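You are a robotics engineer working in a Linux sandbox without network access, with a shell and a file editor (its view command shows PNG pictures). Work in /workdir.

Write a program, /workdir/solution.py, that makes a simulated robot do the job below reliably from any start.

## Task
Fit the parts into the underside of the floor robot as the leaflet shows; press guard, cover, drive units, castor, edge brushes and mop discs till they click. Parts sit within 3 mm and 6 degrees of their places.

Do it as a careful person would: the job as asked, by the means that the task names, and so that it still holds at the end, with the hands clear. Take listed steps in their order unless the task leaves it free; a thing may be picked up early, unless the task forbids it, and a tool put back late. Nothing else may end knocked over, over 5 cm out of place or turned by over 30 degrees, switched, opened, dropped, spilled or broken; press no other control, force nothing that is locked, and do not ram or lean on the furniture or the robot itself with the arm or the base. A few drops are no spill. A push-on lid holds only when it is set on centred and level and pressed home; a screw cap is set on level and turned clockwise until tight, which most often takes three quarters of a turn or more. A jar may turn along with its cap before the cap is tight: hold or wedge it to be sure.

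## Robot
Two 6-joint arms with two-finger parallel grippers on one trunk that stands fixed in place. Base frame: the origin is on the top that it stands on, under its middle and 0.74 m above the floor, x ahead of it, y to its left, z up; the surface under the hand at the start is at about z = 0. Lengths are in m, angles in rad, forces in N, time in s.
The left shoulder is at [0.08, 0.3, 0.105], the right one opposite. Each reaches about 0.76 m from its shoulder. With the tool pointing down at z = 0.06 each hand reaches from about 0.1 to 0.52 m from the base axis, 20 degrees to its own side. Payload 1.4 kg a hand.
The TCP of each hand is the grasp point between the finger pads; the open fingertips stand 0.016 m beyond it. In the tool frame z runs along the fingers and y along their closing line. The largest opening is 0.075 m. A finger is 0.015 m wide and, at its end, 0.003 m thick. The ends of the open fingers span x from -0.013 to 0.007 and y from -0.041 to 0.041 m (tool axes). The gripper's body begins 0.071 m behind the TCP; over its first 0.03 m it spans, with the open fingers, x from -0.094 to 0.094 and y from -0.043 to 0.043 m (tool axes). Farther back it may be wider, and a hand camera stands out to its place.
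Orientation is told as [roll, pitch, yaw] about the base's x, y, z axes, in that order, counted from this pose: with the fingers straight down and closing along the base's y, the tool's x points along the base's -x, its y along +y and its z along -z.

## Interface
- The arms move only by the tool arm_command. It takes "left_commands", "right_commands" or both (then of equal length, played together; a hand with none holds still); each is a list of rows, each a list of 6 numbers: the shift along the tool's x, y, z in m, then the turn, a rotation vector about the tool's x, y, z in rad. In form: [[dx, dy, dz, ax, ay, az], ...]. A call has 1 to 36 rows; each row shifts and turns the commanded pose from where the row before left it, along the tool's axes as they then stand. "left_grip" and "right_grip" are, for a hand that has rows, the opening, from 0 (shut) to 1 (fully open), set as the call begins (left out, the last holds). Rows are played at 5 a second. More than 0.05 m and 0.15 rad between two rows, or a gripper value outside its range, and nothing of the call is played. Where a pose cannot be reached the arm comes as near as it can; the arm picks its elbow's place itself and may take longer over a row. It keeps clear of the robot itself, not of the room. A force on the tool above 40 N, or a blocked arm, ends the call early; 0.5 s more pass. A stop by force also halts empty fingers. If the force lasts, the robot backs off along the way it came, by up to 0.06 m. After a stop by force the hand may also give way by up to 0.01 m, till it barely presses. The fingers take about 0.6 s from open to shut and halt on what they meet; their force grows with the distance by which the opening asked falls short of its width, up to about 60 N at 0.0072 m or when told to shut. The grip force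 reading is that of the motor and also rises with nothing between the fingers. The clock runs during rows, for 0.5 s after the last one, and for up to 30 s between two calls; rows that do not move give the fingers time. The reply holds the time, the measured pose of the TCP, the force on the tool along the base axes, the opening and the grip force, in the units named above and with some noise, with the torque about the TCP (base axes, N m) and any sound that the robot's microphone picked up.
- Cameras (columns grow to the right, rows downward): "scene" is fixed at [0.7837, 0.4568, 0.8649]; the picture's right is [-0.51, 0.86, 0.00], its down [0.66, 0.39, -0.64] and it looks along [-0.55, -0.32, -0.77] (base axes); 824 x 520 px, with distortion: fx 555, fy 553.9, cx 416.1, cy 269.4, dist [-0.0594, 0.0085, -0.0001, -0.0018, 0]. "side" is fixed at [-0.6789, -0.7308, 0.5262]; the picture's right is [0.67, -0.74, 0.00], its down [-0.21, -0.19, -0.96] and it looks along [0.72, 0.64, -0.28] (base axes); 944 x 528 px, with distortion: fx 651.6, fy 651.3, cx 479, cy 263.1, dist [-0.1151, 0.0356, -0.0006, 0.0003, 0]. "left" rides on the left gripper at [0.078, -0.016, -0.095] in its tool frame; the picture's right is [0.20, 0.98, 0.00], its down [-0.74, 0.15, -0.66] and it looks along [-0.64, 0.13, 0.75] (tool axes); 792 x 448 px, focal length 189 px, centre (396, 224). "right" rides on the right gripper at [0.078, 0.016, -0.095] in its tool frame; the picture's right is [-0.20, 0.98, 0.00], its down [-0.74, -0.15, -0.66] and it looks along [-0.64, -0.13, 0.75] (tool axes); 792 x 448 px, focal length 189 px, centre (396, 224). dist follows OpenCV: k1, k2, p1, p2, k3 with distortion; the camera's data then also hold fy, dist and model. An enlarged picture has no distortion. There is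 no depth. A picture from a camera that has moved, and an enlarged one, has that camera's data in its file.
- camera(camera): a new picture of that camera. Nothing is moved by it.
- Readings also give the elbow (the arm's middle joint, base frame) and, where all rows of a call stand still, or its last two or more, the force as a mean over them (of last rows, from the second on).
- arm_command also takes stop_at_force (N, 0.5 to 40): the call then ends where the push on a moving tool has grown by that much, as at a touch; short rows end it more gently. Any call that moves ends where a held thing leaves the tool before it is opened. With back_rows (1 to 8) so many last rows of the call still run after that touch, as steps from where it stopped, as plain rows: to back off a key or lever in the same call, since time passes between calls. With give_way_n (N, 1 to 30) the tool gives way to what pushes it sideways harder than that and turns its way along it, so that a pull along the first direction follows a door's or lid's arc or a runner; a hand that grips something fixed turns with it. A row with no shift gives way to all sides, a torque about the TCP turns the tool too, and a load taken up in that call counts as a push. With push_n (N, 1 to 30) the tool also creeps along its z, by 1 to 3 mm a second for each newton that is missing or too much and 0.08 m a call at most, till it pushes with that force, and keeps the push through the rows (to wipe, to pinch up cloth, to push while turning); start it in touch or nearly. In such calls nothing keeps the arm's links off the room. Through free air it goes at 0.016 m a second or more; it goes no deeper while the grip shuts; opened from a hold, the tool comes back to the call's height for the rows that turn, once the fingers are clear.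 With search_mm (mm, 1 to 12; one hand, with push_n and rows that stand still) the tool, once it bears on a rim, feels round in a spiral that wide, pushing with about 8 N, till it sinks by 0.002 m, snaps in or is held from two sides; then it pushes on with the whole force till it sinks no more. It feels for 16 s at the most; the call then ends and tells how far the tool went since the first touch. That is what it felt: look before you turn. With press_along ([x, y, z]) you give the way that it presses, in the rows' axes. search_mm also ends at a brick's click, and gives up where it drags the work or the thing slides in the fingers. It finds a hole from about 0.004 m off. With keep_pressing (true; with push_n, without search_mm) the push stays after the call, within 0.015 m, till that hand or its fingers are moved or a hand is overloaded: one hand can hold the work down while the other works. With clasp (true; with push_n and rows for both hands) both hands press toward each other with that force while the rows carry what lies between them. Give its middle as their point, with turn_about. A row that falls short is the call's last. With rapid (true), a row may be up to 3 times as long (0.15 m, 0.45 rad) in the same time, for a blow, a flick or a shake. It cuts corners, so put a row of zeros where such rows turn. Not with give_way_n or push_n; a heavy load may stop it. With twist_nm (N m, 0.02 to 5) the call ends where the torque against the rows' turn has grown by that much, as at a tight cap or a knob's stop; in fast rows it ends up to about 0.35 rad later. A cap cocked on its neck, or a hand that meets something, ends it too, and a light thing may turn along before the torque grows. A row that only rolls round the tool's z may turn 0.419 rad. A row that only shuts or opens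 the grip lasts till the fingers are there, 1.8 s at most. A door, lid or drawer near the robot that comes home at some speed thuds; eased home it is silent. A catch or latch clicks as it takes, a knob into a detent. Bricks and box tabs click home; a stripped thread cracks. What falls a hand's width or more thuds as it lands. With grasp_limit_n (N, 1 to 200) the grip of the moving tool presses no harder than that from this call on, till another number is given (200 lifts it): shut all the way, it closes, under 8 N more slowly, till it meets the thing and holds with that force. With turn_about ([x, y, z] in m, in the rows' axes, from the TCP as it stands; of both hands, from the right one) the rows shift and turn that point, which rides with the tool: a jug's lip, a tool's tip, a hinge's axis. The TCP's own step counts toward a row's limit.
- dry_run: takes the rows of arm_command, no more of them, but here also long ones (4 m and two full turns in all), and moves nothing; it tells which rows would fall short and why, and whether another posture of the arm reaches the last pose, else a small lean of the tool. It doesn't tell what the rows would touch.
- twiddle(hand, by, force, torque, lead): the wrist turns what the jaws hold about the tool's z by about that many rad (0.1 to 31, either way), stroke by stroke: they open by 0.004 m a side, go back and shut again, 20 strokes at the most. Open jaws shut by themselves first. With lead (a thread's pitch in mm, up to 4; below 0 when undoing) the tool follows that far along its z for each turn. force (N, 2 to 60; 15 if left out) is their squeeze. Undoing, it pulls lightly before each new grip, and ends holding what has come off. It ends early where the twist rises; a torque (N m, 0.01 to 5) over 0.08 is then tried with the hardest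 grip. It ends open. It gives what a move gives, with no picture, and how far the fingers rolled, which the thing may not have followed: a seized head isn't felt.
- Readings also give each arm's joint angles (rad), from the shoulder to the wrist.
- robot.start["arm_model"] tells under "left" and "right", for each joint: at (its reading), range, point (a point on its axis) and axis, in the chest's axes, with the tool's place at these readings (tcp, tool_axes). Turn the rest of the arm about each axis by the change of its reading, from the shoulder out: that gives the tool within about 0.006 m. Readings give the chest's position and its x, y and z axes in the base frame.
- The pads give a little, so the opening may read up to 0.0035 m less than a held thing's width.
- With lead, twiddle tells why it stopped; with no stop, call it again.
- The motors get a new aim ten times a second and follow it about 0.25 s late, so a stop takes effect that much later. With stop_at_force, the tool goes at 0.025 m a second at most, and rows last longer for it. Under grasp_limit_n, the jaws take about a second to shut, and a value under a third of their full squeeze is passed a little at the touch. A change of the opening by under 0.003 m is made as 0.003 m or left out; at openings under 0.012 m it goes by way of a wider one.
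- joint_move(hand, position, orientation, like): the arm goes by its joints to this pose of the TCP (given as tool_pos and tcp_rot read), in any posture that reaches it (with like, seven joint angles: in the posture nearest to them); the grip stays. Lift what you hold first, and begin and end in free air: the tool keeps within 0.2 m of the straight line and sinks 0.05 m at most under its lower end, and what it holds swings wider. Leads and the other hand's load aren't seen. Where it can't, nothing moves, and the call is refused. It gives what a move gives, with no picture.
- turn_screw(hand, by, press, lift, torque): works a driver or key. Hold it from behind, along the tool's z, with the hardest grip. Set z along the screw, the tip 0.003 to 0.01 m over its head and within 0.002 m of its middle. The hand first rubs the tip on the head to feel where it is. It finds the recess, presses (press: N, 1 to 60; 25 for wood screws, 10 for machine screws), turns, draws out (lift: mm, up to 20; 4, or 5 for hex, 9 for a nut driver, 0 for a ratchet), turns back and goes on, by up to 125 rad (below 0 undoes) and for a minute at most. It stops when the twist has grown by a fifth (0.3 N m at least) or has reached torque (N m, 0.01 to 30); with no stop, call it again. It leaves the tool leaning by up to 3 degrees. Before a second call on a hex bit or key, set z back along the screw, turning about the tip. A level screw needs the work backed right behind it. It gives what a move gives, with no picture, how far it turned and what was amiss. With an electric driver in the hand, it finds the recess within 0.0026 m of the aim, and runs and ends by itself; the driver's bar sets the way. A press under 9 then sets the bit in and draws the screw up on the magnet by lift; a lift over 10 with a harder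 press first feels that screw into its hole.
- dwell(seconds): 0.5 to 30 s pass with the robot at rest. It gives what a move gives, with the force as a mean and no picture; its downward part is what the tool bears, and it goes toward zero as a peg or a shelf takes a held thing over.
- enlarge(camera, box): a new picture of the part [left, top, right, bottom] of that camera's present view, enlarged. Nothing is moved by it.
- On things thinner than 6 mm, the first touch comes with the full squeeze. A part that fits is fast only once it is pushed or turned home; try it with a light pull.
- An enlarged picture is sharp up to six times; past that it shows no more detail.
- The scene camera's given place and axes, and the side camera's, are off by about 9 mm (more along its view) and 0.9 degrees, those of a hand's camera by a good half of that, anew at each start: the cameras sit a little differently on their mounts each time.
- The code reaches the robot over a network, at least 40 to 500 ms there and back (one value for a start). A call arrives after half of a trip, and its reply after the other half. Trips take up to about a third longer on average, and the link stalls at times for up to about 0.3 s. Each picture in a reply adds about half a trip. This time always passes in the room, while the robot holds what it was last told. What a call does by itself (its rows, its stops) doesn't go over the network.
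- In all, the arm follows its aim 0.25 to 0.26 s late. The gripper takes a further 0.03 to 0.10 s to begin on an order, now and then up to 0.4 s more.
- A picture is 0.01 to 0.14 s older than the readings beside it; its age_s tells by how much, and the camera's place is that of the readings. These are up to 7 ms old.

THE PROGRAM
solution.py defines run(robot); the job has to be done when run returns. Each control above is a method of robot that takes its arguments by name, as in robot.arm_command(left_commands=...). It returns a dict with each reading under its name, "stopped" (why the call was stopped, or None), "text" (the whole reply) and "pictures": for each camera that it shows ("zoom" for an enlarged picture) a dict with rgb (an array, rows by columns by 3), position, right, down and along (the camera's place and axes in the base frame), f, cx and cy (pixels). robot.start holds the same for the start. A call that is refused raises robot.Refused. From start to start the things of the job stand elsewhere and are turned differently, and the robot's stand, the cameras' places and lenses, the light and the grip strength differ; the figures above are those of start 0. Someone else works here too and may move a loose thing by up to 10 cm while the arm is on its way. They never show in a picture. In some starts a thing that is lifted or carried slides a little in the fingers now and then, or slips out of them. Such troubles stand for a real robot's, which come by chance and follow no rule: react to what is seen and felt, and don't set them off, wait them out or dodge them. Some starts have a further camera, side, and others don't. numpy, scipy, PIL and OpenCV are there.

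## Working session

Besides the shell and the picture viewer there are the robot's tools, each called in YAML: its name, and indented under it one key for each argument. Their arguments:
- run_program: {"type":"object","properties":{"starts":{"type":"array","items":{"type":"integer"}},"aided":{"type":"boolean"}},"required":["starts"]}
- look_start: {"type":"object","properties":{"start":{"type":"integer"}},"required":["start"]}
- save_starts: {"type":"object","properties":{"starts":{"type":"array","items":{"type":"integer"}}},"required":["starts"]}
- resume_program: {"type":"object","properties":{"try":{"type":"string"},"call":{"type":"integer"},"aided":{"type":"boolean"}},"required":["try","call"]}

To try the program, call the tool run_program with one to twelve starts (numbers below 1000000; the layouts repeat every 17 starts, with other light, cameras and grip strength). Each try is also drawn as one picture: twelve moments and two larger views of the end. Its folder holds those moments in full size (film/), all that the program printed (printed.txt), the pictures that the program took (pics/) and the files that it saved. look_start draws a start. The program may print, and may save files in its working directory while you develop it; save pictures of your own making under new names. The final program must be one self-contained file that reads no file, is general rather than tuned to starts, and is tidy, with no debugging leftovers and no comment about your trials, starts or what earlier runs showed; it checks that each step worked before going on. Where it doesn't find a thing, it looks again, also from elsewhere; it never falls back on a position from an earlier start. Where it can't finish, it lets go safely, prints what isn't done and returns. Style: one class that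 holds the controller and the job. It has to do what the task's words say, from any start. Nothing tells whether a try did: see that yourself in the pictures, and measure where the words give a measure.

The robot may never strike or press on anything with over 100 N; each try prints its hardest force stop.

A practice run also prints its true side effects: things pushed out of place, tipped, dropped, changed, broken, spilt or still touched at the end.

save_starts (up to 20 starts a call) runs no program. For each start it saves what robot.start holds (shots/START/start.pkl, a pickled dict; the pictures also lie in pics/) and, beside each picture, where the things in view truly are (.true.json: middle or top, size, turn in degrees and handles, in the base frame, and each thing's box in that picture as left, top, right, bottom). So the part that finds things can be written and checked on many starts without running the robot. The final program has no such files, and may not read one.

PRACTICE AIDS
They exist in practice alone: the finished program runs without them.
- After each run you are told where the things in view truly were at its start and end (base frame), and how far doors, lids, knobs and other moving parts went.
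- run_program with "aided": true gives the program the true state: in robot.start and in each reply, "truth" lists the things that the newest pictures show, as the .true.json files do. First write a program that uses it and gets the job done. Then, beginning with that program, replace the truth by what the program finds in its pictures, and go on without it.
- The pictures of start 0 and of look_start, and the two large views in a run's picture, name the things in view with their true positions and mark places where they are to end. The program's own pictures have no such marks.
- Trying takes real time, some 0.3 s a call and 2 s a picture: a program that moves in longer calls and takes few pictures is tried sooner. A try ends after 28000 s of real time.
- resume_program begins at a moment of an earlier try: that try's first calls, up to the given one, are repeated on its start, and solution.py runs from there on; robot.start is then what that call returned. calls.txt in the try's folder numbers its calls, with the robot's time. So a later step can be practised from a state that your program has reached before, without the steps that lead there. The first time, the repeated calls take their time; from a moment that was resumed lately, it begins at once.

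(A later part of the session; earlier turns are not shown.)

run_program:
  starts: [205,206,208,209,212,214,215,216,217,218,219,220]

```text
start 205: the program ran to its end; ended at 1940 s after 944 calls; force stops 0; side effects: none; picture: runs/033_start205/film.png
truly, at the start (base frame, m): floor robot middle [0.337, -0.132, 0.049], turned -91.0 degrees; brush roller middle [0.5, 0.19, 0.025], turned -109.0 degrees; battery pack middle [0.297, 0.083, 0.028], turned -91.0 degrees; dust box middle [0.334, -0.329, 0.029], turned -179.0 degrees; filter cassette middle [0.454, -0.394, 0.022], turned -27.0 degrees; roller guard middle [0.373, 0.137, 0.019], turned -91.0 degrees; battery cover middle [0.167, 0.085, 0.017], turned 18.0 degrees; drive unit middle [0.426, -0.324, 0.039], turned -91.0 degrees; edge brush middle [0.293, 0.221, 0.023], turned -118.0 degrees; mop disc middle [0.223, -0.467, 0.023], turned -178.0 degrees; drive unit middle [0.495, -0.511, 0.024], turned -9.0 degrees; edge brush middle [0.186, 0.249, 0.023], turned 122.0 degrees; mop disc middle [0.137, -0.443, 0.011], turned 72.0 degrees; ball castor middle [0.309, -0.425, 0.026], turned 59.0 degrees; floor robot board middle [0.329, -0.132, 0.006], turned -91.0 degrees
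truly, at the end (base frame, m): floor robot middle [0.337, -0.132, 0.049], turned -91.0 degrees; brush roller middle [0.334, -0.132, 0.076], turned -91.0 degrees; battery pack middle [0.404, -0.133, 0.066], turned -91.0 degrees; dust box middle [0.257, -0.132, 0.067], turned -91.0 degrees; filter cassette middle [0.257, -0.132, 0.084], turned 89.0 degrees; roller guard middle [0.335, -0.132, 0.081], turned -91.0 degrees; battery cover middle [0.405, -0.133, 0.08], turned -91.0 degrees; drive unit middle [0.331, -0.24, 0.077], turned -91.0 degrees; edge brush middle [0.418, -0.057, 0.085], turned -21.0 degrees; mop disc middle [0.254, -0.2, 0.085], turned -107.0 degrees; drive unit middle [0.334, -0.024, 0.077], turned -91.0 degrees; edge brush middle [0.412, -0.215, 0.085], turned -109.0 degrees; mop disc middle [0.256, -0.062, 0.085], turned 128.0 degrees; ball castor middle [0.453, -0.134, 0.073], turned 108.0 degrees
Trying again: the brush roller is not held as it should be.
Trying again: the brush roller is not held as it should be.
Trying again: the roller guard is not where it was.
Trying again: the right arm was stopped on its way.
All parts are fitted.
real 1507

start 206: the program ran to its end; ended at 1814 s after 812 calls; force stops 0; side effects: none; picture: runs/033_start206/film.png
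truly, at the start (base frame, m): floor robot middle [0.342, -0.017, 0.049], turned 95.0 degrees; brush roller middle [0.45, 0.24, 0.028], turned -90.0 degrees; battery pack middle [0.3, 0.185, 0.028], turned -90.0 degrees; dust box middle [0.33, -0.24, 0.029], turned -90.0 degrees; filter cassette middle [0.428, -0.411, 0.022], turned -55.0 degrees; roller guard middle [0.375, 0.24, 0.019], turned -90.0 degrees; battery cover middle [0.03, 0.135, 0.006], turned -140.0 degrees; drive unit middle [0.435, -0.22, 0.039], turned -90.0 degrees; edge brush middle [0.287, 0.27, 0.023], turned -4.0 degrees; mop disc middle [0.182, -0.225, 0.023], turned -99.0 degrees; drive unit middle [0.414, -0.292, 0.026], turned 30.0 degrees; edge brush middle [0.195, 0.346, 0.023], turned 104.0 degrees; mop disc middle [0.213, -0.342, 0.023], turned -123.0 degrees; ball castor middle [0.326, -0.503, 0.014], turned 74.0 degrees; floor robot board middle [0.335, -0.03, 0.006], turned -90.0 degrees; floor robot leaflet middle [0.605, -0.03, 0.133], turned -90.0 degrees
truly, at the end (base frame, m): floor robot middle [0.342, -0.017, 0.049], turned 95.0 degrees; brush roller middle [0.344, -0.017, 0.076], turned 95.0 degrees; battery pack middle [0.274, -0.022, 0.066], turned -85.0 degrees; dust box middle [0.422, -0.01, 0.067], turned -85.0 degrees; filter cassette middle [0.423, -0.01, 0.084], turned 95.0 degrees; roller guard middle [0.344, -0.017, 0.081], turned -85.0 degrees; battery cover middle [0.274, -0.022, 0.08], turned -85.0 degrees; drive unit middle [0.355, -0.124, 0.077], turned -85.0 degrees; edge brush middle [0.253, 0.052, 0.085], turned 3.0 degrees; mop disc middle [0.429, -0.079, 0.085], turned 72.0 degrees; drive unit middle [0.337, 0.091, 0.077], turned -85.0 degrees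; edge brush middle [0.265, -0.115, 0.085], turned -10.0 degrees; mop disc middle [0.418, 0.058, 0.085], turned -104.0 degrees; ball castor middle [0.226, -0.026, 0.073], turned -120.0 degrees; grey goods tray middle [0.082, -0.33, -0.099], turned -90.0 degrees
truly, parts that move: teal card box right front ear turns from 90 (shut) to 0 (open) degrees: -0 at the start, -0 to -0 on the way, -0 at the end; teal card box right lid wing turns from 90 (shut) to 0 (open) degrees: 0 at the start, 0 to 0 on the way, 0 at the end; teal card box right back ear turns from 90 (shut) to 0 (open) degrees: 0 at the start, 0 to 0 on the way, 0 at the end; teal card box right side turns from 90 (shut) to 0 (open) degrees: 0 at the start, 0 to 0 on the way, 0 at the end
Trying again: the edge brush is not where it was.
All parts are fitted.
real 1381

start 208: the program ran to its end; ended at 1737 s after 815 calls; force stops 0; side effects: none; picture: runs/033_start208/film.png
truly, at the start (base frame, m): floor robot middle [0.339, 0.09, 0.049], turned -90.0 degrees; brush roller middle [0.444, 0.361, 0.028], turned -90.0 degrees; battery pack middle [0.295, 0.305, 0.028], turned -90.0 degrees; dust box middle [0.327, -0.12, 0.029], turned -90.0 degrees; filter cassette middle [0.385, -0.209, 0.022], turned -96.0 degrees; roller guard middle [0.367, 0.402, 0.019], turned 86.0 degrees; battery cover middle [0.02, 0.159, 0.006], turned -113.0 degrees; drive unit middle [0.432, -0.099, 0.039], turned -90.0 degrees; edge brush middle [0.286, 0.436, 0.023], turned 77.0 degrees; mop disc middle [0.143, -0.219, 0.011], turned -110.0 degrees; drive unit middle [0.466, -0.151, 0.026], turned 74.0 degrees; edge brush middle [0.175, 0.46, 0.023], turned -58.0 degrees; mop disc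 middle [0.24, -0.138, 0.023], turned 76.0 degrees; ball castor middle [0.508, -0.345, 0.014], turned -71.0 degrees; floor robot board middle [0.331, 0.09, 0.006], turned -90.0 degrees; floor robot leaflet middle [0.605, 0.07, 0.133], turned -90.0 degrees
truly, at the end (base frame, m): floor robot middle [0.339, 0.09, 0.049], turned -90.0 degrees; brush roller middle [0.337, 0.09, 0.076], turned -90.0 degrees; battery pack middle [0.407, 0.091, 0.066], turned -89.0 degrees; dust box middle [0.26, 0.09, 0.067], turned -90.0 degrees; filter cassette middle [0.26, 0.09, 0.084], turned -90.0 degrees; roller guard middle [0.337, 0.09, 0.081], turned 90.0 degrees; battery cover middle [0.407, 0.091, 0.08], turned -90.0 degrees; drive unit middle [0.336, -0.018, 0.077], turned -90.0 degrees; edge brush middle [0.423, -0.001, 0.085], turned 3.0 degrees; mop disc middle [0.257, 0.159, 0.085], turned -52.0 degrees; drive unit middle [0.334, 0.198, 0.077], turned 91.0 degrees; edge brush middle [0.415, 0.171, 0.085], turned -59.0 degrees; mop disc middle [0.258, 0.021, 0.085], turned 86.0 degrees; ball castor middle [0.455, 0.091, 0.073], turned -112.0 degrees
Trying again: the fingers do not get around the drive unit.
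All parts are fitted.
real 1531

start 209: the program ran to its end; ended at 1512 s after 806 calls; force stops 0; side effects: none; picture: runs/033_start209/film.png
truly, at the start (base frame, m): floor robot middle [0.343, -0.23, 0.049], turned -90.0 degrees; brush roller middle [0.45, 0.04, 0.028], turned -90.0 degrees; battery pack middle [0.29, 0.014, 0.028], turned 12.0 degrees; dust box middle [0.361, -0.416, 0.029], turned 90.0 degrees; filter cassette middle [0.376, -0.502, 0.022], turned -109.0 degrees; roller guard middle [0.374, 0.078, 0.019], turned 95.0 degrees; battery cover middle [0.165, -0.007, 0.016], turned -17.0 degrees; drive unit middle [0.435, -0.42, 0.039], turned -90.0 degrees; edge brush middle [0.287, 0.1, 0.023], turned -90.0 degrees; mop disc middle [0.128, -0.479, 0.011], turned 54.0 degrees; drive unit middle [0.322, -0.625, 0.026], turned -87.0 degrees; edge brush middle [0.136, 0.093, 0.011], turned 149.0 degrees; mop disc middle [0.223, -0.474, 0.023], turned -40.0 degrees; ball castor middle [0.61, -0.57, 0.014], turned -3.0 degrees; floor robot board middle [0.335, -0.23, 0.006], turned -90.0 degrees; floor robot leaflet middle [0.605, -0.23, 0.133], turned -90.0 degrees
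truly, at the end (base frame, m): floor robot middle [0.343, -0.23, 0.049], turned -90.0 degrees; brush roller middle [0.34, -0.23, 0.076], turned -90.0 degrees; battery pack middle [0.41, -0.23, 0.066], turned -90.0 degrees; dust box middle [0.263, -0.23, 0.067], turned -90.0 degrees; filter cassette middle [0.263, -0.23, 0.084], turned 89.0 degrees; roller guard middle [0.341, -0.23, 0.081], turned 90.0 degrees; battery cover middle [0.411, -0.23, 0.08], turned -90.0 degrees; drive unit middle [0.339, -0.338, 0.077], turned -90.0 degrees; edge brush middle [0.427, -0.154, 0.085], turned 6.0 degrees; mop disc middle [0.261, -0.161, 0.085], turned 179.0 degrees; drive unit middle [0.339, -0.122, 0.077], turned 90.0 degrees; edge brush middle [0.433, -0.317, 0.085], turned 65.0 degrees; mop disc middle [0.261, -0.299, 0.085], turned 39.0 degrees; ball castor middle [0.459, -0.23, 0.073], turned -4.0 degrees; floor robot board middle [0.335, -0.23, 0.006], turned -90.0 degrees
truly, parts that move: teal card box right side turns from 90 (shut) to 0 (open) degrees: 0 at the start, 0 to 0 on the way, 0 at the end; teal card box right front ear turns from 90 (shut) to 0 (open) degrees: -0 at the start, -0 to -0 on the way, -0 at the end; teal card box right back ear turns from 90 (shut) to 0 (open) degrees: 0 at the start, 0 to 0 on the way, 0 at the end
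Trying again: the drive unit is not held as it should be.
All parts are fitted.
real 1362

start 212: the program ran to its end; ended at 2150 s after 1103 calls; force stops 0; side effects: none; picture: runs/033_start212/film.png
truly, at the start (base frame, m): floor robot middle [0.343, -0.13, 0.049], turned -90.0 degrees; brush roller middle [0.486, 0.168, 0.027], turned 127.0 degrees; battery pack middle [0.297, 0.118, 0.028], turned -173.0 degrees; dust box middle [0.33, -0.34, 0.029], turned -90.0 degrees; filter cassette middle [0.338, -0.513, 0.022], turned -16.0 degrees; roller guard middle [0.383, 0.182, 0.019], turned 92.0 degrees; battery cover middle [0.166, 0.137, 0.016], turned 46.0 degrees; drive unit middle [0.42, -0.324, 0.026], turned -8.0 degrees; edge brush middle [0.302, 0.219, 0.023], turned 108.0 degrees; mop disc middle [0.235, -0.335, 0.023], turned -90.0 degrees; drive unit middle [0.336, -0.426, 0.026], turned -6.0 degrees; edge brush middle [0.144, -0.008, 0.013], turned -151.0 degrees; mop disc middle [0.187, -0.412, 0.023], turned 169.0 degrees; ball castor middle [0.452, -0.511, 0.026], turned 104.0 degrees; scrubbing disc middle [-0.013, -0.44, -0.212], turned -90.0 degrees; floor robot board middle [0.335, -0.13, 0.006], turned -90.0 degrees
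truly, at the end (base frame, m): floor robot middle [0.343, -0.13, 0.049], turned -90.0 degrees; brush roller middle [0.341, -0.131, 0.076], turned -90.0 degrees; battery pack middle [0.41, -0.131, 0.066], turned -90.0 degrees; dust box middle [0.263, -0.13, 0.067], turned 90.0 degrees; filter cassette middle [0.263, -0.13, 0.084], turned 90.0 degrees; roller guard middle [0.341, -0.13, 0.081], turned -90.0 degrees; battery cover middle [0.411, -0.13, 0.08], turned -90.0 degrees; drive unit middle [0.339, -0.238, 0.077], turned 90.0 degrees; edge brush middle [0.433, -0.044, 0.085], turned 107.0 degrees; mop disc middle [0.261, -0.061, 0.085], turned 0.0 degrees; drive unit middle [0.339, -0.022, 0.077], turned 90.0 degrees; edge brush middle [0.432, -0.209, 0.085], turned 128.0 degrees; mop disc middle [0.261, -0.199, 0.085], turned -81.0 degrees; ball castor middle [0.459, -0.13, 0.073], turned 41.0 degrees; floor robot board middle [0.335, -0.13, 0.006], turned -90.0 degrees
truly, parts that move: teal card box right side turns from 90 (shut) to 0 (open) degrees: 0 at the start, 0 to 0 on the way, 0 at the end
Trying again: the battery cover is not held as it should be.
Trying again: the right arm was stopped on its way.
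All parts are fitted.
real 1696

start 214: the program ran to its end; ended at 1429 s after 737 calls; force stops 0; side effects: none; picture: runs/033_start214/film.png
truly, at the start (base frame, m): floor robot middle [0.343, -0.23, 0.049], turned -90.0 degrees; brush roller middle [0.45, 0.04, 0.028], turned -90.0 degrees; battery pack middle [0.3, -0.015, 0.028], turned -90.0 degrees; dust box middle [0.33, -0.44, 0.029], turned -90.0 degrees; filter cassette middle [0.344, -0.591, 0.022], turned 16.0 degrees; roller guard middle [0.375, 0.04, 0.019], turned -90.0 degrees; battery cover middle [0.072, -0.111, 0.006], turned -47.0 degrees; drive unit middle [0.435, -0.42, 0.039], turned -90.0 degrees; edge brush middle [0.287, 0.1, 0.023], turned -90.0 degrees; mop disc middle [0.197, -0.445, 0.023], turned -150.0 degrees; drive unit middle [0.429, -0.634, 0.023], turned -90.0 degrees; edge brush middle [0.161, 0.095, 0.016], turned -26.0 degrees; mop disc middle [0.222, -0.544, 0.023], turned -36.0 degrees; ball castor middle [0.486, -0.549, 0.026], turned -127.0 degrees; floor robot board middle [0.335, -0.23, 0.006], turned -90.0 degrees
truly, at the end (base frame, m): floor robot middle [0.343, -0.23, 0.049], turned -90.0 degrees; brush roller middle [0.34, -0.23, 0.076], turned -90.0 degrees; battery pack middle [0.411, -0.23, 0.066], turned 90.0 degrees; dust box middle [0.262, -0.23, 0.067], turned 90.0 degrees; filter cassette middle [0.262, -0.231, 0.084], turned 90.0 degrees; roller guard middle [0.341, -0.23, 0.081], turned -90.0 degrees; battery cover middle [0.411, -0.23, 0.08], turned -91.0 degrees; drive unit middle [0.339, -0.338, 0.077], turned -91.0 degrees; edge brush middle [0.424, -0.307, 0.085], turned -163.0 degrees; mop disc middle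 [0.261, -0.299, 0.085], turned -45.0 degrees; drive unit middle [0.339, -0.122, 0.077], turned 90.0 degrees; edge brush middle [0.425, -0.138, 0.085], turned -171.0 degrees; mop disc middle [0.261, -0.161, 0.085], turned 57.0 degrees; ball castor middle [0.459, -0.23, 0.073], turned -176.0 degrees; floor robot board middle [0.335, -0.23, 0.006], turned -90.0 degrees
All parts are fitted.
real 1253

start 215: the program ran to its end; ended at 1676 s after 911 calls; force stops 0; side effects: none; picture: runs/033_start215/film.png
truly, at the start (base frame, m): floor robot middle [0.343, 0.17, 0.049], turned -90.0 degrees; brush roller middle [0.503, 0.521, 0.025], turned -61.0 degrees; battery pack middle [0.3, 0.385, 0.028], turned -90.0 degrees; dust box middle [0.337, -0.034, 0.029], turned -81.0 degrees; filter cassette middle [0.345, -0.126, 0.022], turned -52.0 degrees; roller guard middle [0.384, 0.447, 0.019], turned -96.0 degrees; battery cover middle [0.13, 0.066, 0.006], turned 81.0 degrees; drive unit middle [0.435, -0.02, 0.039], turned -90.0 degrees; edge brush middle [0.287, 0.5, 0.023], turned -90.0 degrees; mop disc middle [0.167, -0.031, 0.02], turned 116.0 degrees; drive unit middle [0.362, -0.232, 0.024], turned -90.0 degrees; edge brush middle [0.12, 0.46, 0.011], turned -125.0 degrees; mop disc middle [0.2, -0.146, 0.023], turned 126.0 degrees; ball castor middle [0.442, -0.1, 0.026], turned 127.0 degrees; floor robot board middle [0.335, 0.17, 0.006], turned -90.0 degrees; floor robot leaflet middle [0.609, 0.175, 0.133], turned -91.0 degrees
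truly, at the end (base frame, m): floor robot middle [0.343, 0.17, 0.049], turned -90.0 degrees; brush roller middle [0.341, 0.17, 0.076], turned -90.0 degrees; battery pack middle [0.411, 0.17, 0.066], turned -90.0 degrees; dust box middle [0.264, 0.17, 0.067], turned -90.0 degrees; filter cassette middle [0.264, 0.17, 0.084], turned -90.0 degrees; roller guard middle [0.341, 0.17, 0.081], turned -90.0 degrees; battery cover middle [0.411, 0.17, 0.08], turned -90.0 degrees; drive unit middle [0.339, 0.278, 0.077], turned -91.0 degrees; edge brush middle [0.422, 0.08, 0.085], turned -32.0 degrees; mop disc middle [0.261, 0.101, 0.085], turned 178.0 degrees; drive unit middle [0.339, 0.062, 0.077], turned -90.0 degrees; edge brush middle [0.432, 0.259, 0.085], turned 129.0 degrees; mop disc middle [0.261, 0.239, 0.085], turned 51.0 degrees; ball castor middle [0.459, 0.17, 0.073], turned -138.0 degrees; floor robot board middle [0.335, 0.17, 0.006], turned -90.0 degrees
Trying again: the battery cover does not go in.
Trying again: the drive unit is not where it was.
All parts are fitted.
real 1434

start 216: the program ran to its end; ended at 1926 s after 874 calls; force stops 0; side effects: none; picture: runs/033_start216/film.png
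truly, at the start (base frame, m): floor robot middle [0.343, -0.23, 0.049], turned -90.0 degrees; brush roller middle [0.481, 0.084, 0.027], turned -144.0 degrees; battery pack middle [0.3, -0.015, 0.028], turned -90.0 degrees; dust box middle [0.352, -0.446, 0.029], turned -92.0 degrees; filter cassette middle [0.355, -0.575, 0.022], turned -23.0 degrees; roller guard middle [0.375, 0.04, 0.019], turned -90.0 degrees; battery cover middle [0.082, -0.117, 0.006], turned 99.0 degrees; drive unit middle [0.451, -0.433, 0.026], turned 103.0 degrees; edge brush middle [0.287, 0.1, 0.023], turned -90.0 degrees; mop disc middle [0.14, -0.511, 0.011], turned 76.0 degrees; drive unit middle [0.435, -0.49, 0.039], turned -90.0 degrees; edge brush middle [0.146, 0.042, 0.013], turned -23.0 degrees; mop disc middle [0.23, -0.488, 0.023], turned -168.0 degrees; ball castor middle [0.493, -0.567, 0.026], turned -121.0 degrees
truly, at the end (base frame, m): floor robot middle [0.343, -0.23, 0.049], turned -90.0 degrees; brush roller middle [0.34, -0.23, 0.076], turned -90.0 degrees; battery pack middle [0.41, -0.231, 0.066], turned -90.0 degrees; dust box middle [0.263, -0.23, 0.067], turned 90.0 degrees; filter cassette middle [0.263, -0.23, 0.084], turned 90.0 degrees; roller guard middle [0.341, -0.23, 0.081], turned -90.0 degrees; battery cover middle [0.411, -0.23, 0.08], turned 90.0 degrees; drive unit middle [0.339, -0.122, 0.077], turned 90.0 degrees; edge brush middle [0.419, -0.142, 0.085], turned -123.0 degrees; mop disc middle [0.261, -0.161, 0.085], turned 164.0 degrees; drive unit middle [0.339, -0.338, 0.077], turned -90.0 degrees; edge brush middle [0.419, -0.31, 0.085], turned -121.0 degrees; mop disc middle [0.261, -0.299, 0.085], turned -155.0 degrees; ball castor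 middle [0.459, -0.23, 0.073], turned 160.0 degrees; floor robot board middle [0.335, -0.23, 0.006], turned -90.0 degrees
Trying again: the fingers do not get around the battery cover.
Trying again: the fingers do not get around the battery cover.
Trying again: the fingers do not get around the battery cover.
Trying again: the battery cover is not held as it should be.
All parts are fitted.
real 1522

start 217: the program ran to its end; ended at 1920 s after 789 calls; force stops 0; side effects: none; picture: runs/033_start217/film.png
truly, at the start (base frame, m): floor robot middle [0.343, 0.17, 0.049], turned -90.0 degrees; brush roller middle [0.466, 0.536, 0.027], turned -69.0 degrees; battery pack middle [0.287, 0.409, 0.028], turned -81.0 degrees; dust box middle [0.33, -0.04, 0.029], turned -90.0 degrees; filter cassette middle [0.327, -0.18, 0.022], turned 79.0 degrees; roller guard middle [0.375, 0.44, 0.019], turned -90.0 degrees; battery cover middle [0.095, 0.466, 0.006], turned -85.0 degrees; drive unit middle [0.482, -0.027, 0.026], turned 0.0 degrees; edge brush middle [0.297, 0.521, 0.023], turned 157.0 degrees; mop disc middle [0.251, -0.03, 0.023], turned -15.0 degrees; drive unit middle [0.411, -0.084, 0.026], turned 29.0 degrees; edge brush middle [0.205, 0.364, 0.023], turned 151.0 degrees; mop disc middle [0.192, -0.144, 0.023], turned -63.0 degrees; ball castor middle [0.47, -0.13, 0.026], turned -132.0 degrees; teal card box right front ear middle [-0.027, 0.363, -0.103], turned to -0.0 degrees (shut 90.0, open 0.0); thumb nut middle [-0.028, 0.505, -0.22], turned -90.0 degrees
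truly, at the end (base frame, m): floor robot middle [0.343, 0.17, 0.049], turned -90.0 degrees; brush roller middle [0.34, 0.17, 0.076], turned -90.0 degrees; battery pack middle [0.41, 0.17, 0.066], turned 90.0 degrees; dust box middle [0.263, 0.171, 0.067], turned -90.0 degrees; filter cassette middle [0.263, 0.17, 0.084], turned 90.0 degrees; roller guard middle [0.341, 0.17, 0.081], turned -90.0 degrees; battery cover middle [0.411, 0.17, 0.08], turned -90.0 degrees; drive unit middle [0.339, 0.062, 0.077], turned 90.0 degrees; edge brush middle [0.433, 0.255, 0.085], turned 94.0 degrees; mop disc middle [0.261, 0.101, 0.085], turned -154.0 degrees; drive unit middle [0.339, 0.278, 0.077], turned 90.0 degrees; edge brush middle [0.428, 0.093, 0.085], turned 163.0 degrees; mop disc middle [0.261, 0.239, 0.085], turned -140.0 degrees; ball castor middle [0.459, 0.17, 0.073], turned -59.0 degrees; floor robot board middle [0.335, 0.17, 0.006], turned -90.0 degrees
truly, parts that move: teal card box right front ear turns from 90 (shut) to 0 (open) degrees: -0 at the start, -0 to -0 on the way, -0 at the end; teal card box right back ear turns from 90 (shut) to 0 (open) degrees: 0 at the start, 0 to 0 on the way, 0 at the end; teal card box right lid wing turns from 90 (shut) to 0 (open) degrees: 0 at the start, 0 to 0 on the way, 0 at the end; teal card box right side turns from 90 (shut) to 0 (open) degrees: 0 at the start, 0 to 0 on the way, 0 at the end
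Trying again: the castor is not where it was.
All parts are fitted.
real 1587

start 218: the program ran to its end; ended at 1366 s after 716 calls; force stops 0; side effects: none; picture: runs/033_start218/film.png
truly, at the start (base frame, m): floor robot middle [0.343, 0.17, 0.049], turned -90.0 degrees; brush roller middle [0.45, 0.44, 0.028], turned -90.0 degrees; battery pack middle [0.296, 0.362, 0.028], turned -70.0 degrees; dust box middle [0.33, -0.04, 0.029], turned -90.0 degrees; filter cassette middle [0.43, -0.102, 0.022], turned -156.0 degrees; roller guard middle [0.379, 0.478, 0.019], turned -96.0 degrees; battery cover middle [0.183, 0.363, 0.018], turned -92.0 degrees; drive unit middle [0.435, -0.02, 0.039], turned -90.0 degrees; edge brush middle [0.285, 0.487, 0.023], turned -102.0 degrees; mop disc middle [0.132, -0.025, 0.011], turned 175.0 degrees; drive unit middle [0.337, -0.231, 0.024], turned -90.0 degrees; edge brush middle [0.184, 0.485, 0.023], turned -146.0 degrees; mop disc middle [0.238, -0.1, 0.023], turned -11.0 degrees; ball castor middle [0.393, -0.188, 0.026], turned -110.0 degrees; floor robot board middle [0.335, 0.17, 0.006], turned -90.0 degrees; floor robot leaflet middle [0.605, 0.17, 0.133], turned -90.0 degrees
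truly, at the end (base frame, m): floor robot middle [0.343, 0.17, 0.049], turned -90.0 degrees; brush roller middle [0.34, 0.17, 0.076], turned -90.0 degrees; battery pack middle [0.41, 0.171, 0.066], turned -90.0 degrees; dust box middle [0.263, 0.17, 0.067], turned -90.0 degrees; filter cassette middle [0.263, 0.17, 0.084], turned -90.0 degrees; roller guard middle [0.341, 0.17, 0.081], turned 90.0 degrees; battery cover middle [0.411, 0.17, 0.08], turned 90.0 degrees; drive unit middle [0.339, 0.278, 0.077], turned -90.0 degrees; edge brush middle [0.427, 0.094, 0.085], turned 170.0 degrees; mop disc middle [0.261, 0.101, 0.085], turned -136.0 degrees; drive unit middle [0.339, 0.062, 0.077], turned -90.0 degrees; edge brush middle [0.433, 0.251, 0.085], turned 67.0 degrees; mop disc middle [0.261, 0.239, 0.085], turned -95.0 degrees; ball castor middle [0.459, 0.17, 0.073], turned -161.0 degrees; floor robot board middle [0.335, 0.17, 0.006], turned -90.0 degrees
Trying again: the brush roller is not where it was.
All parts are fitted.
real 1195

start 219: the program ran to its end; ended at 1939 s after 877 calls; force stops 0; side effects: none; picture: runs/033_start219/film.png
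truly, at the start (base frame, m): floor robot middle [0.338, 0.171, 0.049], turned -91.0 degrees; brush roller middle [0.447, 0.44, 0.028], turned -91.0 degrees; battery pack middle [0.297, 0.387, 0.028], turned -91.0 degrees; dust box middle [0.312, -0.04, 0.029], turned -100.0 degrees; filter cassette middle [0.392, -0.099, 0.022], turned -174.0 degrees; roller guard middle [0.372, 0.441, 0.019], turned -91.0 degrees; battery cover middle [0.152, 0.463, 0.014], turned -122.0 degrees; drive unit middle [0.458, -0.021, 0.026], turned 165.0 degrees; edge brush middle [0.284, 0.531, 0.023], turned -121.0 degrees; mop disc middle [0.152, -0.018, 0.018], turned -73.0 degrees; drive unit middle [0.333, -0.24, 0.018], turned -91.0 degrees; edge brush middle [0.141, 0.565, 0.013], turned -147.0 degrees; mop disc middle [0.152, -0.148, 0.018], turned 144.0 degrees; ball castor middle [0.474, -0.131, 0.026], turned -150.0 degrees; floor robot board middle [0.33, 0.171, 0.006], turned -91.0 degrees; floor robot leaflet middle [0.605, 0.17, 0.133], turned -90.0 degrees
truly, at the end (base frame, m): floor robot middle [0.338, 0.171, 0.049], turned -91.0 degrees; brush roller middle [0.335, 0.171, 0.076], turned -91.0 degrees; battery pack middle [0.406, 0.171, 0.066], turned -90.0 degrees; dust box middle [0.257, 0.172, 0.067], turned -91.0 degrees; filter cassette middle [0.257, 0.172, 0.084], turned 89.0 degrees; roller guard middle [0.336, 0.171, 0.081], turned -91.0 degrees; battery cover middle [0.406, 0.171, 0.08], turned -90.0 degrees; drive unit middle [0.335, 0.279, 0.077], turned 89.0 degrees; edge brush middle [0.413, 0.085, 0.085], turned -76.0 degrees; mop disc middle [0.255, 0.103, 0.085], turned -25.0 degrees; drive unit middle [0.333, 0.063, 0.077], turned -90.0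 degrees; edge brush middle [0.426, 0.248, 0.085], turned 36.0 degrees; mop disc middle [0.257, 0.241, 0.085], turned -133.0 degrees; ball castor middle [0.454, 0.17, 0.073], turned -64.0 degrees; floor robot board middle [0.33, 0.171, 0.006], turned -91.0 degrees
Trying again: the dust box is not held as it should be.
Trying again: the right arm was stopped on its way.
Trying again: the edge brush is not where it was.
All parts are fitted.
real 1538

start 220: the program ran to its end; ended at 26891 s after 8798 calls; force stops 0; side effects: none; picture: runs/033_start220/film.png
truly, at the start (base frame, m): floor robot middle [0.343, -0.23, 0.049], turned -90.0 degrees; brush roller middle [0.5, 0.107, 0.026], turned 132.0 degrees; battery pack middle [0.303, 0.046, 0.028], turned -67.0 degrees; dust box middle [0.33, -0.44, 0.029], turned -90.0 degrees; filter cassette middle [0.351, -0.617, 0.022], turned 42.0 degrees; roller guard middle [0.375, 0.04, 0.019], turned -90.0 degrees; battery cover middle [0.143, -0.034, 0.013], turned 154.0 degrees; drive unit middle [0.456, -0.418, 0.026], turned 35.0 degrees; edge brush middle [0.292, 0.138, 0.023], turned -82.0 degrees; mop disc middle [0.139, -0.523, 0.011], turned -41.0 degrees; drive unit middle [0.444, -0.635, 0.023], turned -90.0 degrees; edge brush middle [0.205, 0.112, 0.023], turned 54.0 degrees; mop disc middle [0.253, -0.564, 0.023], turned 140.0 degrees; ball castor middle [0.385, -0.517, 0.026], turned 114.0 degrees; floor robot board middle [0.335, -0.23, 0.006], turned -90.0 degrees
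truly, at the end (base frame, m): floor robot middle [0.343, -0.23, 0.049], turned -90.0 degrees; brush roller middle [0.5, 0.107, 0.026], turned 132.0 degrees; battery pack middle [0.303, 0.046, 0.028], turned -67.0 degrees; dust box middle [0.33, -0.44, 0.029], turned -90.0 degrees; filter cassette middle [0.351, -0.617, 0.022], turned 42.0 degrees; roller guard middle [0.375, 0.04, 0.019], turned -90.0 degrees; battery cover middle [0.143, -0.034, 0.013], turned 154.0 degrees; drive unit middle [0.456, -0.418, 0.026], turned 35.0 degrees; edge brush middle [0.292, 0.138, 0.023], turned -82.0 degrees; mop disc middle [0.139, -0.523, 0.011], turned -41.0 degrees; drive unit middle [0.444, -0.635, 0.023], turned -90.0 degrees; edge brush middle [0.205, 0.112, 0.023], turned 54.0 degrees; mop disc middle [0.253, -0.564, 0.023], turned 140.0 degrees; ball castor middle [0.385, -0.517, 0.026], turned 114.0 degrees; floor robot board middle [0.335, -0.23, 0.006], turned -90.0 degrees
Trying again: a filter was not found.
Trying again: a filter was not found.
Trying again: a filter was not found.
Trying again: a filter was not found.
Trying again: a filter was not found.
Trying again: a filter was not found.
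Trying again: a filter was not found.
Trying again: a filter was not found.
Trying again: a filter was not found.
Trying again: a filter was not found.
Trying again: a filter was not found.
Trying again: a filter was not found.
Trying again: a filter was not found.
Trying again: a filter was not found.
Trying again: a filter was not found.
Trying again: a filter was not found.
Trying again: a filter was not found.
Trying again: a filter was not found.
Trying again: a filter was not found.
Trying again: a filter was not found.
Trying again: a filter was not found.
Trying again: a filter was not found.
Trying again: a filter was not found.
Trying again: a filter was not found.
Trying again: a filter was not found.
Trying again: a filter was not found.
Trying again: a filter was not found.
Trying again: a filter was not found.
Trying again: a filter was not found.
Trying again: a filter was not found.
Stopping: the brush roller could not be fitted.
Not fitted: brush roller, roller guard, battery, battery cover, drive unit, drive unit, castor, dust box, filter, edge brush, edge brush, mop disc, mop disc.
real 9890
```

```bash
cd /workdir; grep -E "patch|confirm|found" runs/033_start220/log.txt | head -40 | cut -c1-330; ls runs/033_start220 | grep -E "^c[0-9]" | sort -V | head -8; ls runs/033_start220/v* | head -20; du -sh runs; df -h /workdir | tail -1
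```

```text
>> 66 patch 0 [0.33 0.13 0.  ] 2 [('edge brus', 0.74), ('edge brus', 0.74), ('roller gu', 0.69), ('battery', 0.66)]
>> 75 patch 1 [ 0.33 -0.59  0.  ] 2 [('edge brus', 0.74), ('edge brus', 0.74), ('mop disc', 0.73), ('roller gu', 0.69), ('drive uni', 0.67), ('battery', 0.66), ('castor', 0.56)]
>> 80 patch 2 [ 0.33 -0.35  0.  ] 2 [('edge brus', 0.74), ('edge brus', 0.74), ('mop disc', 0.73), ('roller gu', 0.69), ('drive uni', 0.67), ('dust box', 0.67), ('battery', 0.66), ('drive uni', 0.65), ('castor', 0.56)]
>> 86 patch 3 [ 0.33 -0.11  0.  ] 2 [('edge brus', 0.74), ('edge brus', 0.74), ('mop disc', 0.73), ('roller gu', 0.69), ('drive uni', 0.67), ('dust box', 0.67), ('battery', 0.66), ('drive uni', 0.65), ('castor', 0.56)]
>> 93 patch 4 [0.11 0.13 0.  ] 2 [('edge brus', 0.74), ('edge brus', 0.74), ('mop disc', 0.73), ('roller gu', 0.69), ('drive uni', 0.67), ('dust box', 0.67), ('battery', 0.66), ('drive uni', 0.65), ('castor', 0.56), ('battery c', 0.38)]
>> 100 patch 5 [ 0.11 -0.59  0.  ] 2 [('edge brus', 0.74), ('edge brus', 0.74), ('mop disc', 0.73), ('roller gu', 0.69), ('drive uni', 0.67), ('dust box', 0.67), ('battery', 0.66), ('mop disc', 0.66), ('drive uni', 0.65), ('castor', 0.56), ('battery c', 0.38)]
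>> 105 patch 6 [ 0.11 -0.35  0.  ] 2 [('edge brus', 0.74), ('edge brus', 0.74), ('mop disc', 0.73), ('roller gu', 0.69), ('drive uni', 0.67), ('dust box', 0.67), ('battery', 0.66), ('mop disc', 0.66), ('drive uni', 0.65), ('castor', 0.56), ('battery c', 0.38)]
>> 110 patch 7 [ 0.11 -0.11  0.  ] 2 [('edge brus', 0.74), ('edge brus', 0.74), ('mop disc', 0.73), ('roller gu', 0.69), ('drive uni', 0.67), ('dust box', 0.67), ('battery', 0.66), ('mop disc', 0.66), ('drive uni', 0.65), ('battery c', 0.61), ('castor', 0.56)]
>> 116 patch 8 [0.55 0.13 0.  ] 2 [('edge brus', 0.74), ('edge brus', 0.74), ('mop disc', 0.73), ('roller gu', 0.69), ('drive uni', 0.67), ('dust box', 0.67), ('battery', 0.66), ('mop disc', 0.66), ('drive uni', 0.65), ('battery c', 0.61), ('castor', 0.56), ('brush rol', 0.53)]
>> 123 patch 9 [ 0.55 -0.59  0.  ] 2 [('edge brus', 0.74), ('edge brus', 0.74), ('mop disc', 0.73), ('roller gu', 0.69), ('drive uni', 0.67), ('dust box', 0.67), ('battery', 0.66), ('mop disc', 0.66), ('drive uni', 0.65), ('battery c', 0.61), ('castor', 0.56), ('brush rol', 0.53)]
>> 129 patch 10 [ 0.55 -0.35  0.  ] 2 [('edge brus', 0.74), ('edge brus', 0.74), ('mop disc', 0.73), ('roller gu', 0.69), ('drive uni', 0.67), ('dust box', 0.67), ('battery', 0.66), ('mop disc', 0.66), ('drive uni', 0.65), ('battery c', 0.61), ('castor', 0.56), ('brush rol', 0.53)]
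>> 135 patch 11 [ 0.55 -0.11  0.  ] 2 [('edge brus', 0.74), ('edge brus', 0.74), ('mop disc', 0.73), ('roller gu', 0.69), ('drive uni', 0.67), ('dust box', 0.67), ('battery', 0.66), ('mop disc', 0.66), ('drive uni', 0.65), ('battery c', 0.61), ('castor', 0.56), ('brush rol', 0.53)]
>> 141 patch 12 [0.33 0.37 0.  ] 2 [('edge brus', 0.74), ('edge brus', 0.74), ('mop disc', 0.73), ('roller gu', 0.69), ('drive uni', 0.67), ('dust box', 0.67), ('battery', 0.66), ('mop disc', 0.66), ('drive uni', 0.65), ('battery c', 0.61), ('castor', 0.56), ('brush rol', 0.53)]
>> 148 patch 13 [ 0.33 -0.83  0.  ] 2 [('edge brus', 0.74), ('edge brus', 0.74), ('mop disc', 0.73), ('roller gu', 0.69), ('drive uni', 0.67), ('dust box', 0.67), ('battery', 0.66), ('mop disc', 0.66), ('drive uni', 0.65), ('battery c', 0.61), ('castor', 0.56), ('brush rol', 0.53)]
>> 152 patch 14 [ 0.11 -0.83  0.  ] 2 [('edge brus', 0.74), ('edge brus', 0.74), ('mop disc', 0.73), ('roller gu', 0.69), ('drive uni', 0.67), ('dust box', 0.67), ('battery', 0.66), ('mop disc', 0.66), ('drive uni', 0.65), ('battery c', 0.61), ('castor', 0.56), ('brush rol', 0.53)]
>> 158 patch 15 [0.11 0.37 0.  ] 2 [('edge brus', 0.74), ('edge brus', 0.74), ('mop disc', 0.73), ('roller gu', 0.69), ('drive uni', 0.67), ('dust box', 0.67), ('battery', 0.66), ('mop disc', 0.66), ('drive uni', 0.65), ('battery c', 0.61), ('castor', 0.56), ('brush rol', 0.53)]
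>> 165 patch 16 [-0.11 -0.59  0.  ] 2 [('edge brus', 0.74), ('edge brus', 0.74), ('mop disc', 0.73), ('roller gu', 0.69), ('drive uni', 0.67), ('dust box', 0.67), ('battery', 0.66), ('mop disc', 0.66), ('drive uni', 0.65), ('battery c', 0.61), ('castor', 0.56), ('brush rol', 0.53)]
>> 171 patch 17 [-0.11  0.13  0.  ] 2 [('edge brus', 0.74), ('edge brus', 0.74), ('mop disc', 0.73), ('roller gu', 0.69), ('drive uni', 0.67), ('dust box', 0.67), ('battery', 0.66), ('mop disc', 0.66), ('drive uni', 0.65), ('battery c', 0.61), ('castor', 0.56), ('brush rol', 0.53)]
>> 179 patch 18 [-0.11 -0.35  0.  ] 2 [('edge brus', 0.74), ('edge brus', 0.74), ('mop disc', 0.73), ('roller gu', 0.69), ('drive uni', 0.67), ('dust box', 0.67), ('battery', 0.66), ('mop disc', 0.66), ('drive uni', 0.65), ('battery c', 0.61), ('castor', 0.56), ('brush rol', 0.53)]
>> 184 patch 19 [-0.11 -0.11  0.  ] 2 [('edge brus', 0.74), ('edge brus', 0.74), ('mop disc', 0.73), ('roller gu', 0.69), ('drive uni', 0.67), ('dust box', 0.67), ('battery', 0.66), ('mop disc', 0.66), ('drive uni', 0.65), ('battery c', 0.61), ('castor', 0.56), ('brush rol', 0.53)]
>> 193 patch 20 [0.55 0.37 0.  ] 2 [('edge brus', 0.74), ('edge brus', 0.74), ('mop disc', 0.73), ('roller gu', 0.69), ('drive uni', 0.67), ('dust box', 0.67), ('battery', 0.66), ('mop disc', 0.66), ('drive uni', 0.65), ('battery c', 0.61), ('castor', 0.56), ('brush rol', 0.53)]
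>> 199 patch 21 [-0.11  0.37  0.  ] 2 [('edge brus', 0.74), ('edge brus', 0.74), ('mop disc', 0.73), ('roller gu', 0.69), ('drive uni', 0.67), ('dust box', 0.67), ('battery', 0.66), ('mop disc', 0.66), ('drive uni', 0.65), ('battery c', 0.61), ('castor', 0.56), ('brush rol', 0.53)]
>> 206 patch 22 [-0.11 -0.83  0.  ] 2 [('edge brus', 0.74), ('edge brus', 0.74), ('mop disc', 0.73), ('roller gu', 0.69), ('drive uni', 0.67), ('dust box', 0.67), ('battery', 0.66), ('mop disc', 0.66), ('drive uni', 0.65), ('battery c', 0.61), ('castor', 0.56), ('brush rol', 0.53)]
>> 213 patch 23 [0.33 0.13 0.  ] 2 [('edge brus', 0.74), ('edge brus', 0.74), ('mop disc', 0.73), ('roller gu', 0.69), ('drive uni', 0.67), ('dust box', 0.67), ('battery', 0.66), ('mop disc', 0.66), ('drive uni', 0.65), ('battery c', 0.61), ('castor', 0.56), ('brush rol', 0.53)]
    confirm q 0.56 c 0.53 e 0.77 s 0.71 n 281 [ 1.6  2.4  2.5 -1.6  3.4  0.4]
>> 222 patch 24 [ 0.33 -0.59  0.  ] 2 [('edge brus', 0.74), ('edge brus', 0.74), ('mop disc', 0.73), ('roller gu', 0.69), ('drive uni', 0.67), ('dust box', 0.67), ('battery', 0.66), ('mop disc', 0.66), ('drive uni', 0.65), ('battery c', 0.61), ('brush rol', 0.57), ('castor', 0.56)]
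>> 226 patch 25 [ 0.33 -0.35  0.  ] 2 [('edge brus', 0.74), ('edge brus', 0.74), ('mop disc', 0.73), ('roller gu', 0.69), ('drive uni', 0.67), ('dust box', 0.67), ('battery', 0.66), ('mop disc', 0.66), ('drive uni', 0.65), ('battery c', 0.61), ('brush rol', 0.57), ('castor', 0.56)]
>> 233 patch 26 [ 0.33 -0.11  0.  ] 2 [('edge brus', 0.74), ('edge brus', 0.74), ('mop disc', 0.73), ('roller gu', 0.69), ('drive uni', 0.67), ('dust box', 0.67), ('battery', 0.66), ('mop disc', 0.66), ('drive uni', 0.65), ('battery c', 0.61), ('brush rol', 0.57), ('castor', 0.56)]
>> 240 patch 27 [0.11 0.13 0.  ] 2 [('edge brus', 0.74), ('edge brus', 0.74), ('mop disc', 0.73), ('roller gu', 0.69), ('drive uni', 0.67), ('dust box', 0.67), ('battery', 0.66), ('mop disc', 0.66), ('drive uni', 0.65), ('battery c', 0.61), ('brush rol', 0.57), ('castor', 0.56)]
>> 246 patch 28 [ 0.11 -0.59  0.  ] 2 [('edge brus', 0.74), ('edge brus', 0.74), ('mop disc', 0.73), ('roller gu', 0.69), ('drive uni', 0.67), ('dust box', 0.67), ('battery', 0.66), ('mop disc', 0.66), ('drive uni', 0.65), ('battery c', 0.61), ('brush rol', 0.57), ('castor', 0.56)]
>> 250 patch 29 [ 0.11 -0.35  0.  ] 2 [('edge brus', 0.74), ('edge brus', 0.74), ('mop disc', 0.73), ('roller gu', 0.69), ('drive uni', 0.67), ('dust box', 0.67), ('battery', 0.66), ('mop disc', 0.66), ('drive uni', 0.65), ('battery c', 0.61), ('brush rol', 0.57), ('castor', 0.56)]
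>> 254 patch 30 [ 0.11 -0.11  0.  ] 2 [('edge brus', 0.74), ('edge brus', 0.74), ('mop disc', 0.73), ('roller gu', 0.69), ('drive uni', 0.67), ('dust box', 0.67), ('battery', 0.66), ('mop disc', 0.66), ('drive uni', 0.65), ('battery c', 0.61), ('brush rol', 0.57), ('castor', 0.56)]
>> 261 patch 31 [0.55 0.13 0.  ] 2 [('edge brus', 0.74), ('edge brus', 0.74), ('mop disc', 0.73), ('roller gu', 0.69), ('drive uni', 0.67), ('dust box', 0.67), ('battery', 0.66), ('mop disc', 0.66), ('drive uni', 0.65), ('battery c', 0.61), ('brush rol', 0.57), ('castor', 0.56)]
>> 267 patch 32 [ 0.55 -0.59  0.  ] 2 [('edge brus', 0.74), ('edge brus', 0.74), ('mop disc', 0.73), ('roller gu', 0.69), ('drive uni', 0.67), ('dust box', 0.67), ('battery', 0.66), ('mop disc', 0.66), ('drive uni', 0.65), ('battery c', 0.61), ('brush rol', 0.57), ('castor', 0.56)]
>> 271 patch 33 [ 0.55 -0.35  0.  ] 2 [('edge brus', 0.74), ('edge brus', 0.74), ('mop disc', 0.73), ('roller gu', 0.69), ('drive uni', 0.67), ('dust box', 0.67), ('battery', 0.66), ('mop disc', 0.66), ('drive uni', 0.65), ('battery c', 0.61), ('brush rol', 0.57), ('castor', 0.56)]
>> 276 patch 34 [ 0.55 -0.11  0.  ] 2 [('edge brus', 0.74), ('edge brus', 0.74), ('mop disc', 0.73), ('roller gu', 0.69), ('drive uni', 0.67), ('dust box', 0.67), ('battery', 0.66), ('mop disc', 0.66), ('drive uni', 0.65), ('battery c', 0.61), ('brush rol', 0.57), ('castor', 0.56)]
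>> 285 patch 35 [0.33 0.37 0.  ] 2 [('edge brus', 0.74), ('edge brus', 0.74), ('mop disc', 0.73), ('roller gu', 0.69), ('drive uni', 0.67), ('dust box', 0.67), ('battery', 0.66), ('mop disc', 0.66), ('drive uni', 0.65), ('battery c', 0.61), ('brush rol', 0.57), ('castor', 0.56)]
>> 291 patch 36 [ 0.33 -0.83  0.  ] 2 [('edge brus', 0.74), ('edge brus', 0.74), ('mop disc', 0.73), ('roller gu', 0.69), ('drive uni', 0.67), ('dust box', 0.67), ('battery', 0.66), ('mop disc', 0.66), ('drive uni', 0.65), ('battery c', 0.61), ('brush rol', 0.57), ('castor', 0.56)]
>> 295 patch 37 [ 0.11 -0.83  0.  ] 2 [('edge brus', 0.74), ('edge brus', 0.74), ('mop disc', 0.73), ('roller gu', 0.69), ('drive uni', 0.67), ('dust box', 0.67), ('battery', 0.66), ('mop disc', 0.66), ('drive uni', 0.65), ('battery c', 0.61), ('brush rol', 0.57), ('castor', 0.56)]
>> 302 patch 38 [0.11 0.37 0.  ] 2 [('edge brus', 0.74), ('edge brus', 0.74), ('mop disc', 0.73), ('roller gu', 0.69), ('drive uni', 0.67), ('dust box', 0.67), ('battery', 0.66), ('mop disc', 0.66), ('drive uni', 0.65), ('battery c', 0.61), ('brush rol', 0.57), ('castor', 0.56)]
c62.pkl
c349.pkl
c353.pkl
c642.pkl
c645.pkl
c933.pkl
c936.pkl
c1225.pkl
runs/033_start220/v0009_robot.jpg
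runs/033_start220/v0062_board.jpg
runs/033_start220/v0062_boardb.jpg
runs/033_start220/v0062_leaflet.jpg
runs/033_start220/v0062_leafletb.jpg
runs/033_start220/v0215_confirm.jpg
runs/033_start220/v0353_deck.jpg
runs/033_start220/v0645_deck.jpg
runs/033_start220/v0936_deck.jpg
runs/033_start220/v1228_deck.jpg
runs/033_start220/v1518_deck.jpg
runs/033_start220/v1810_deck.jpg
runs/033_start220/v2101_deck.jpg
runs/033_start220/v2391_deck.jpg
runs/033_start220/v2683_deck.jpg
runs/033_start220/v2974_deck.jpg
runs/033_start220/v3264_deck.jpg
runs/033_start220/v3555_deck.jpg
runs/033_start220/v3849_deck.jpg
runs/033_start220/v4142_deck.jpg
9.8G	runs
/dev/vda        252G   12G   70G  15% /
```

```bash
cd /workdir && grep -E "^(7[0-5]|9[5-9]|100) enlarge" runs/033_start220/log.txt; cd dev; python - <<'E'
from aid import *
run='../runs/033_start220'
calls=[int(l.split()[0]) for l in open(run+'/log.txt') if l.split()[1:2]==['enlarge']]
print(len(calls),len(glob.glob(run+'/pics/*_zoom.png')))
fs=sorted(glob.glob(run+'/pics/*_zoom.png'),key=lambda f:int(os.path.basename(f).split('_')[0]))
print([ (c,os.path.basename(f)) for c,f in zip(calls,fs) if 66<c<=75 or 215<c<=222])
E
```

```text
71 enlarge camera=right box=[ 54   0 518 263]  
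75 enlarge camera=right box=[  0   0 520 294]  
97 enlarge camera=right box=[250   0 747 281]  
100 enlarge camera=right box=[130  14 559 257]  
2840 2840
[(71, '093_zoom.png'), (75, '099_zoom.png'), (219, '262_zoom.png'), (222, '265_zoom.png')]
```

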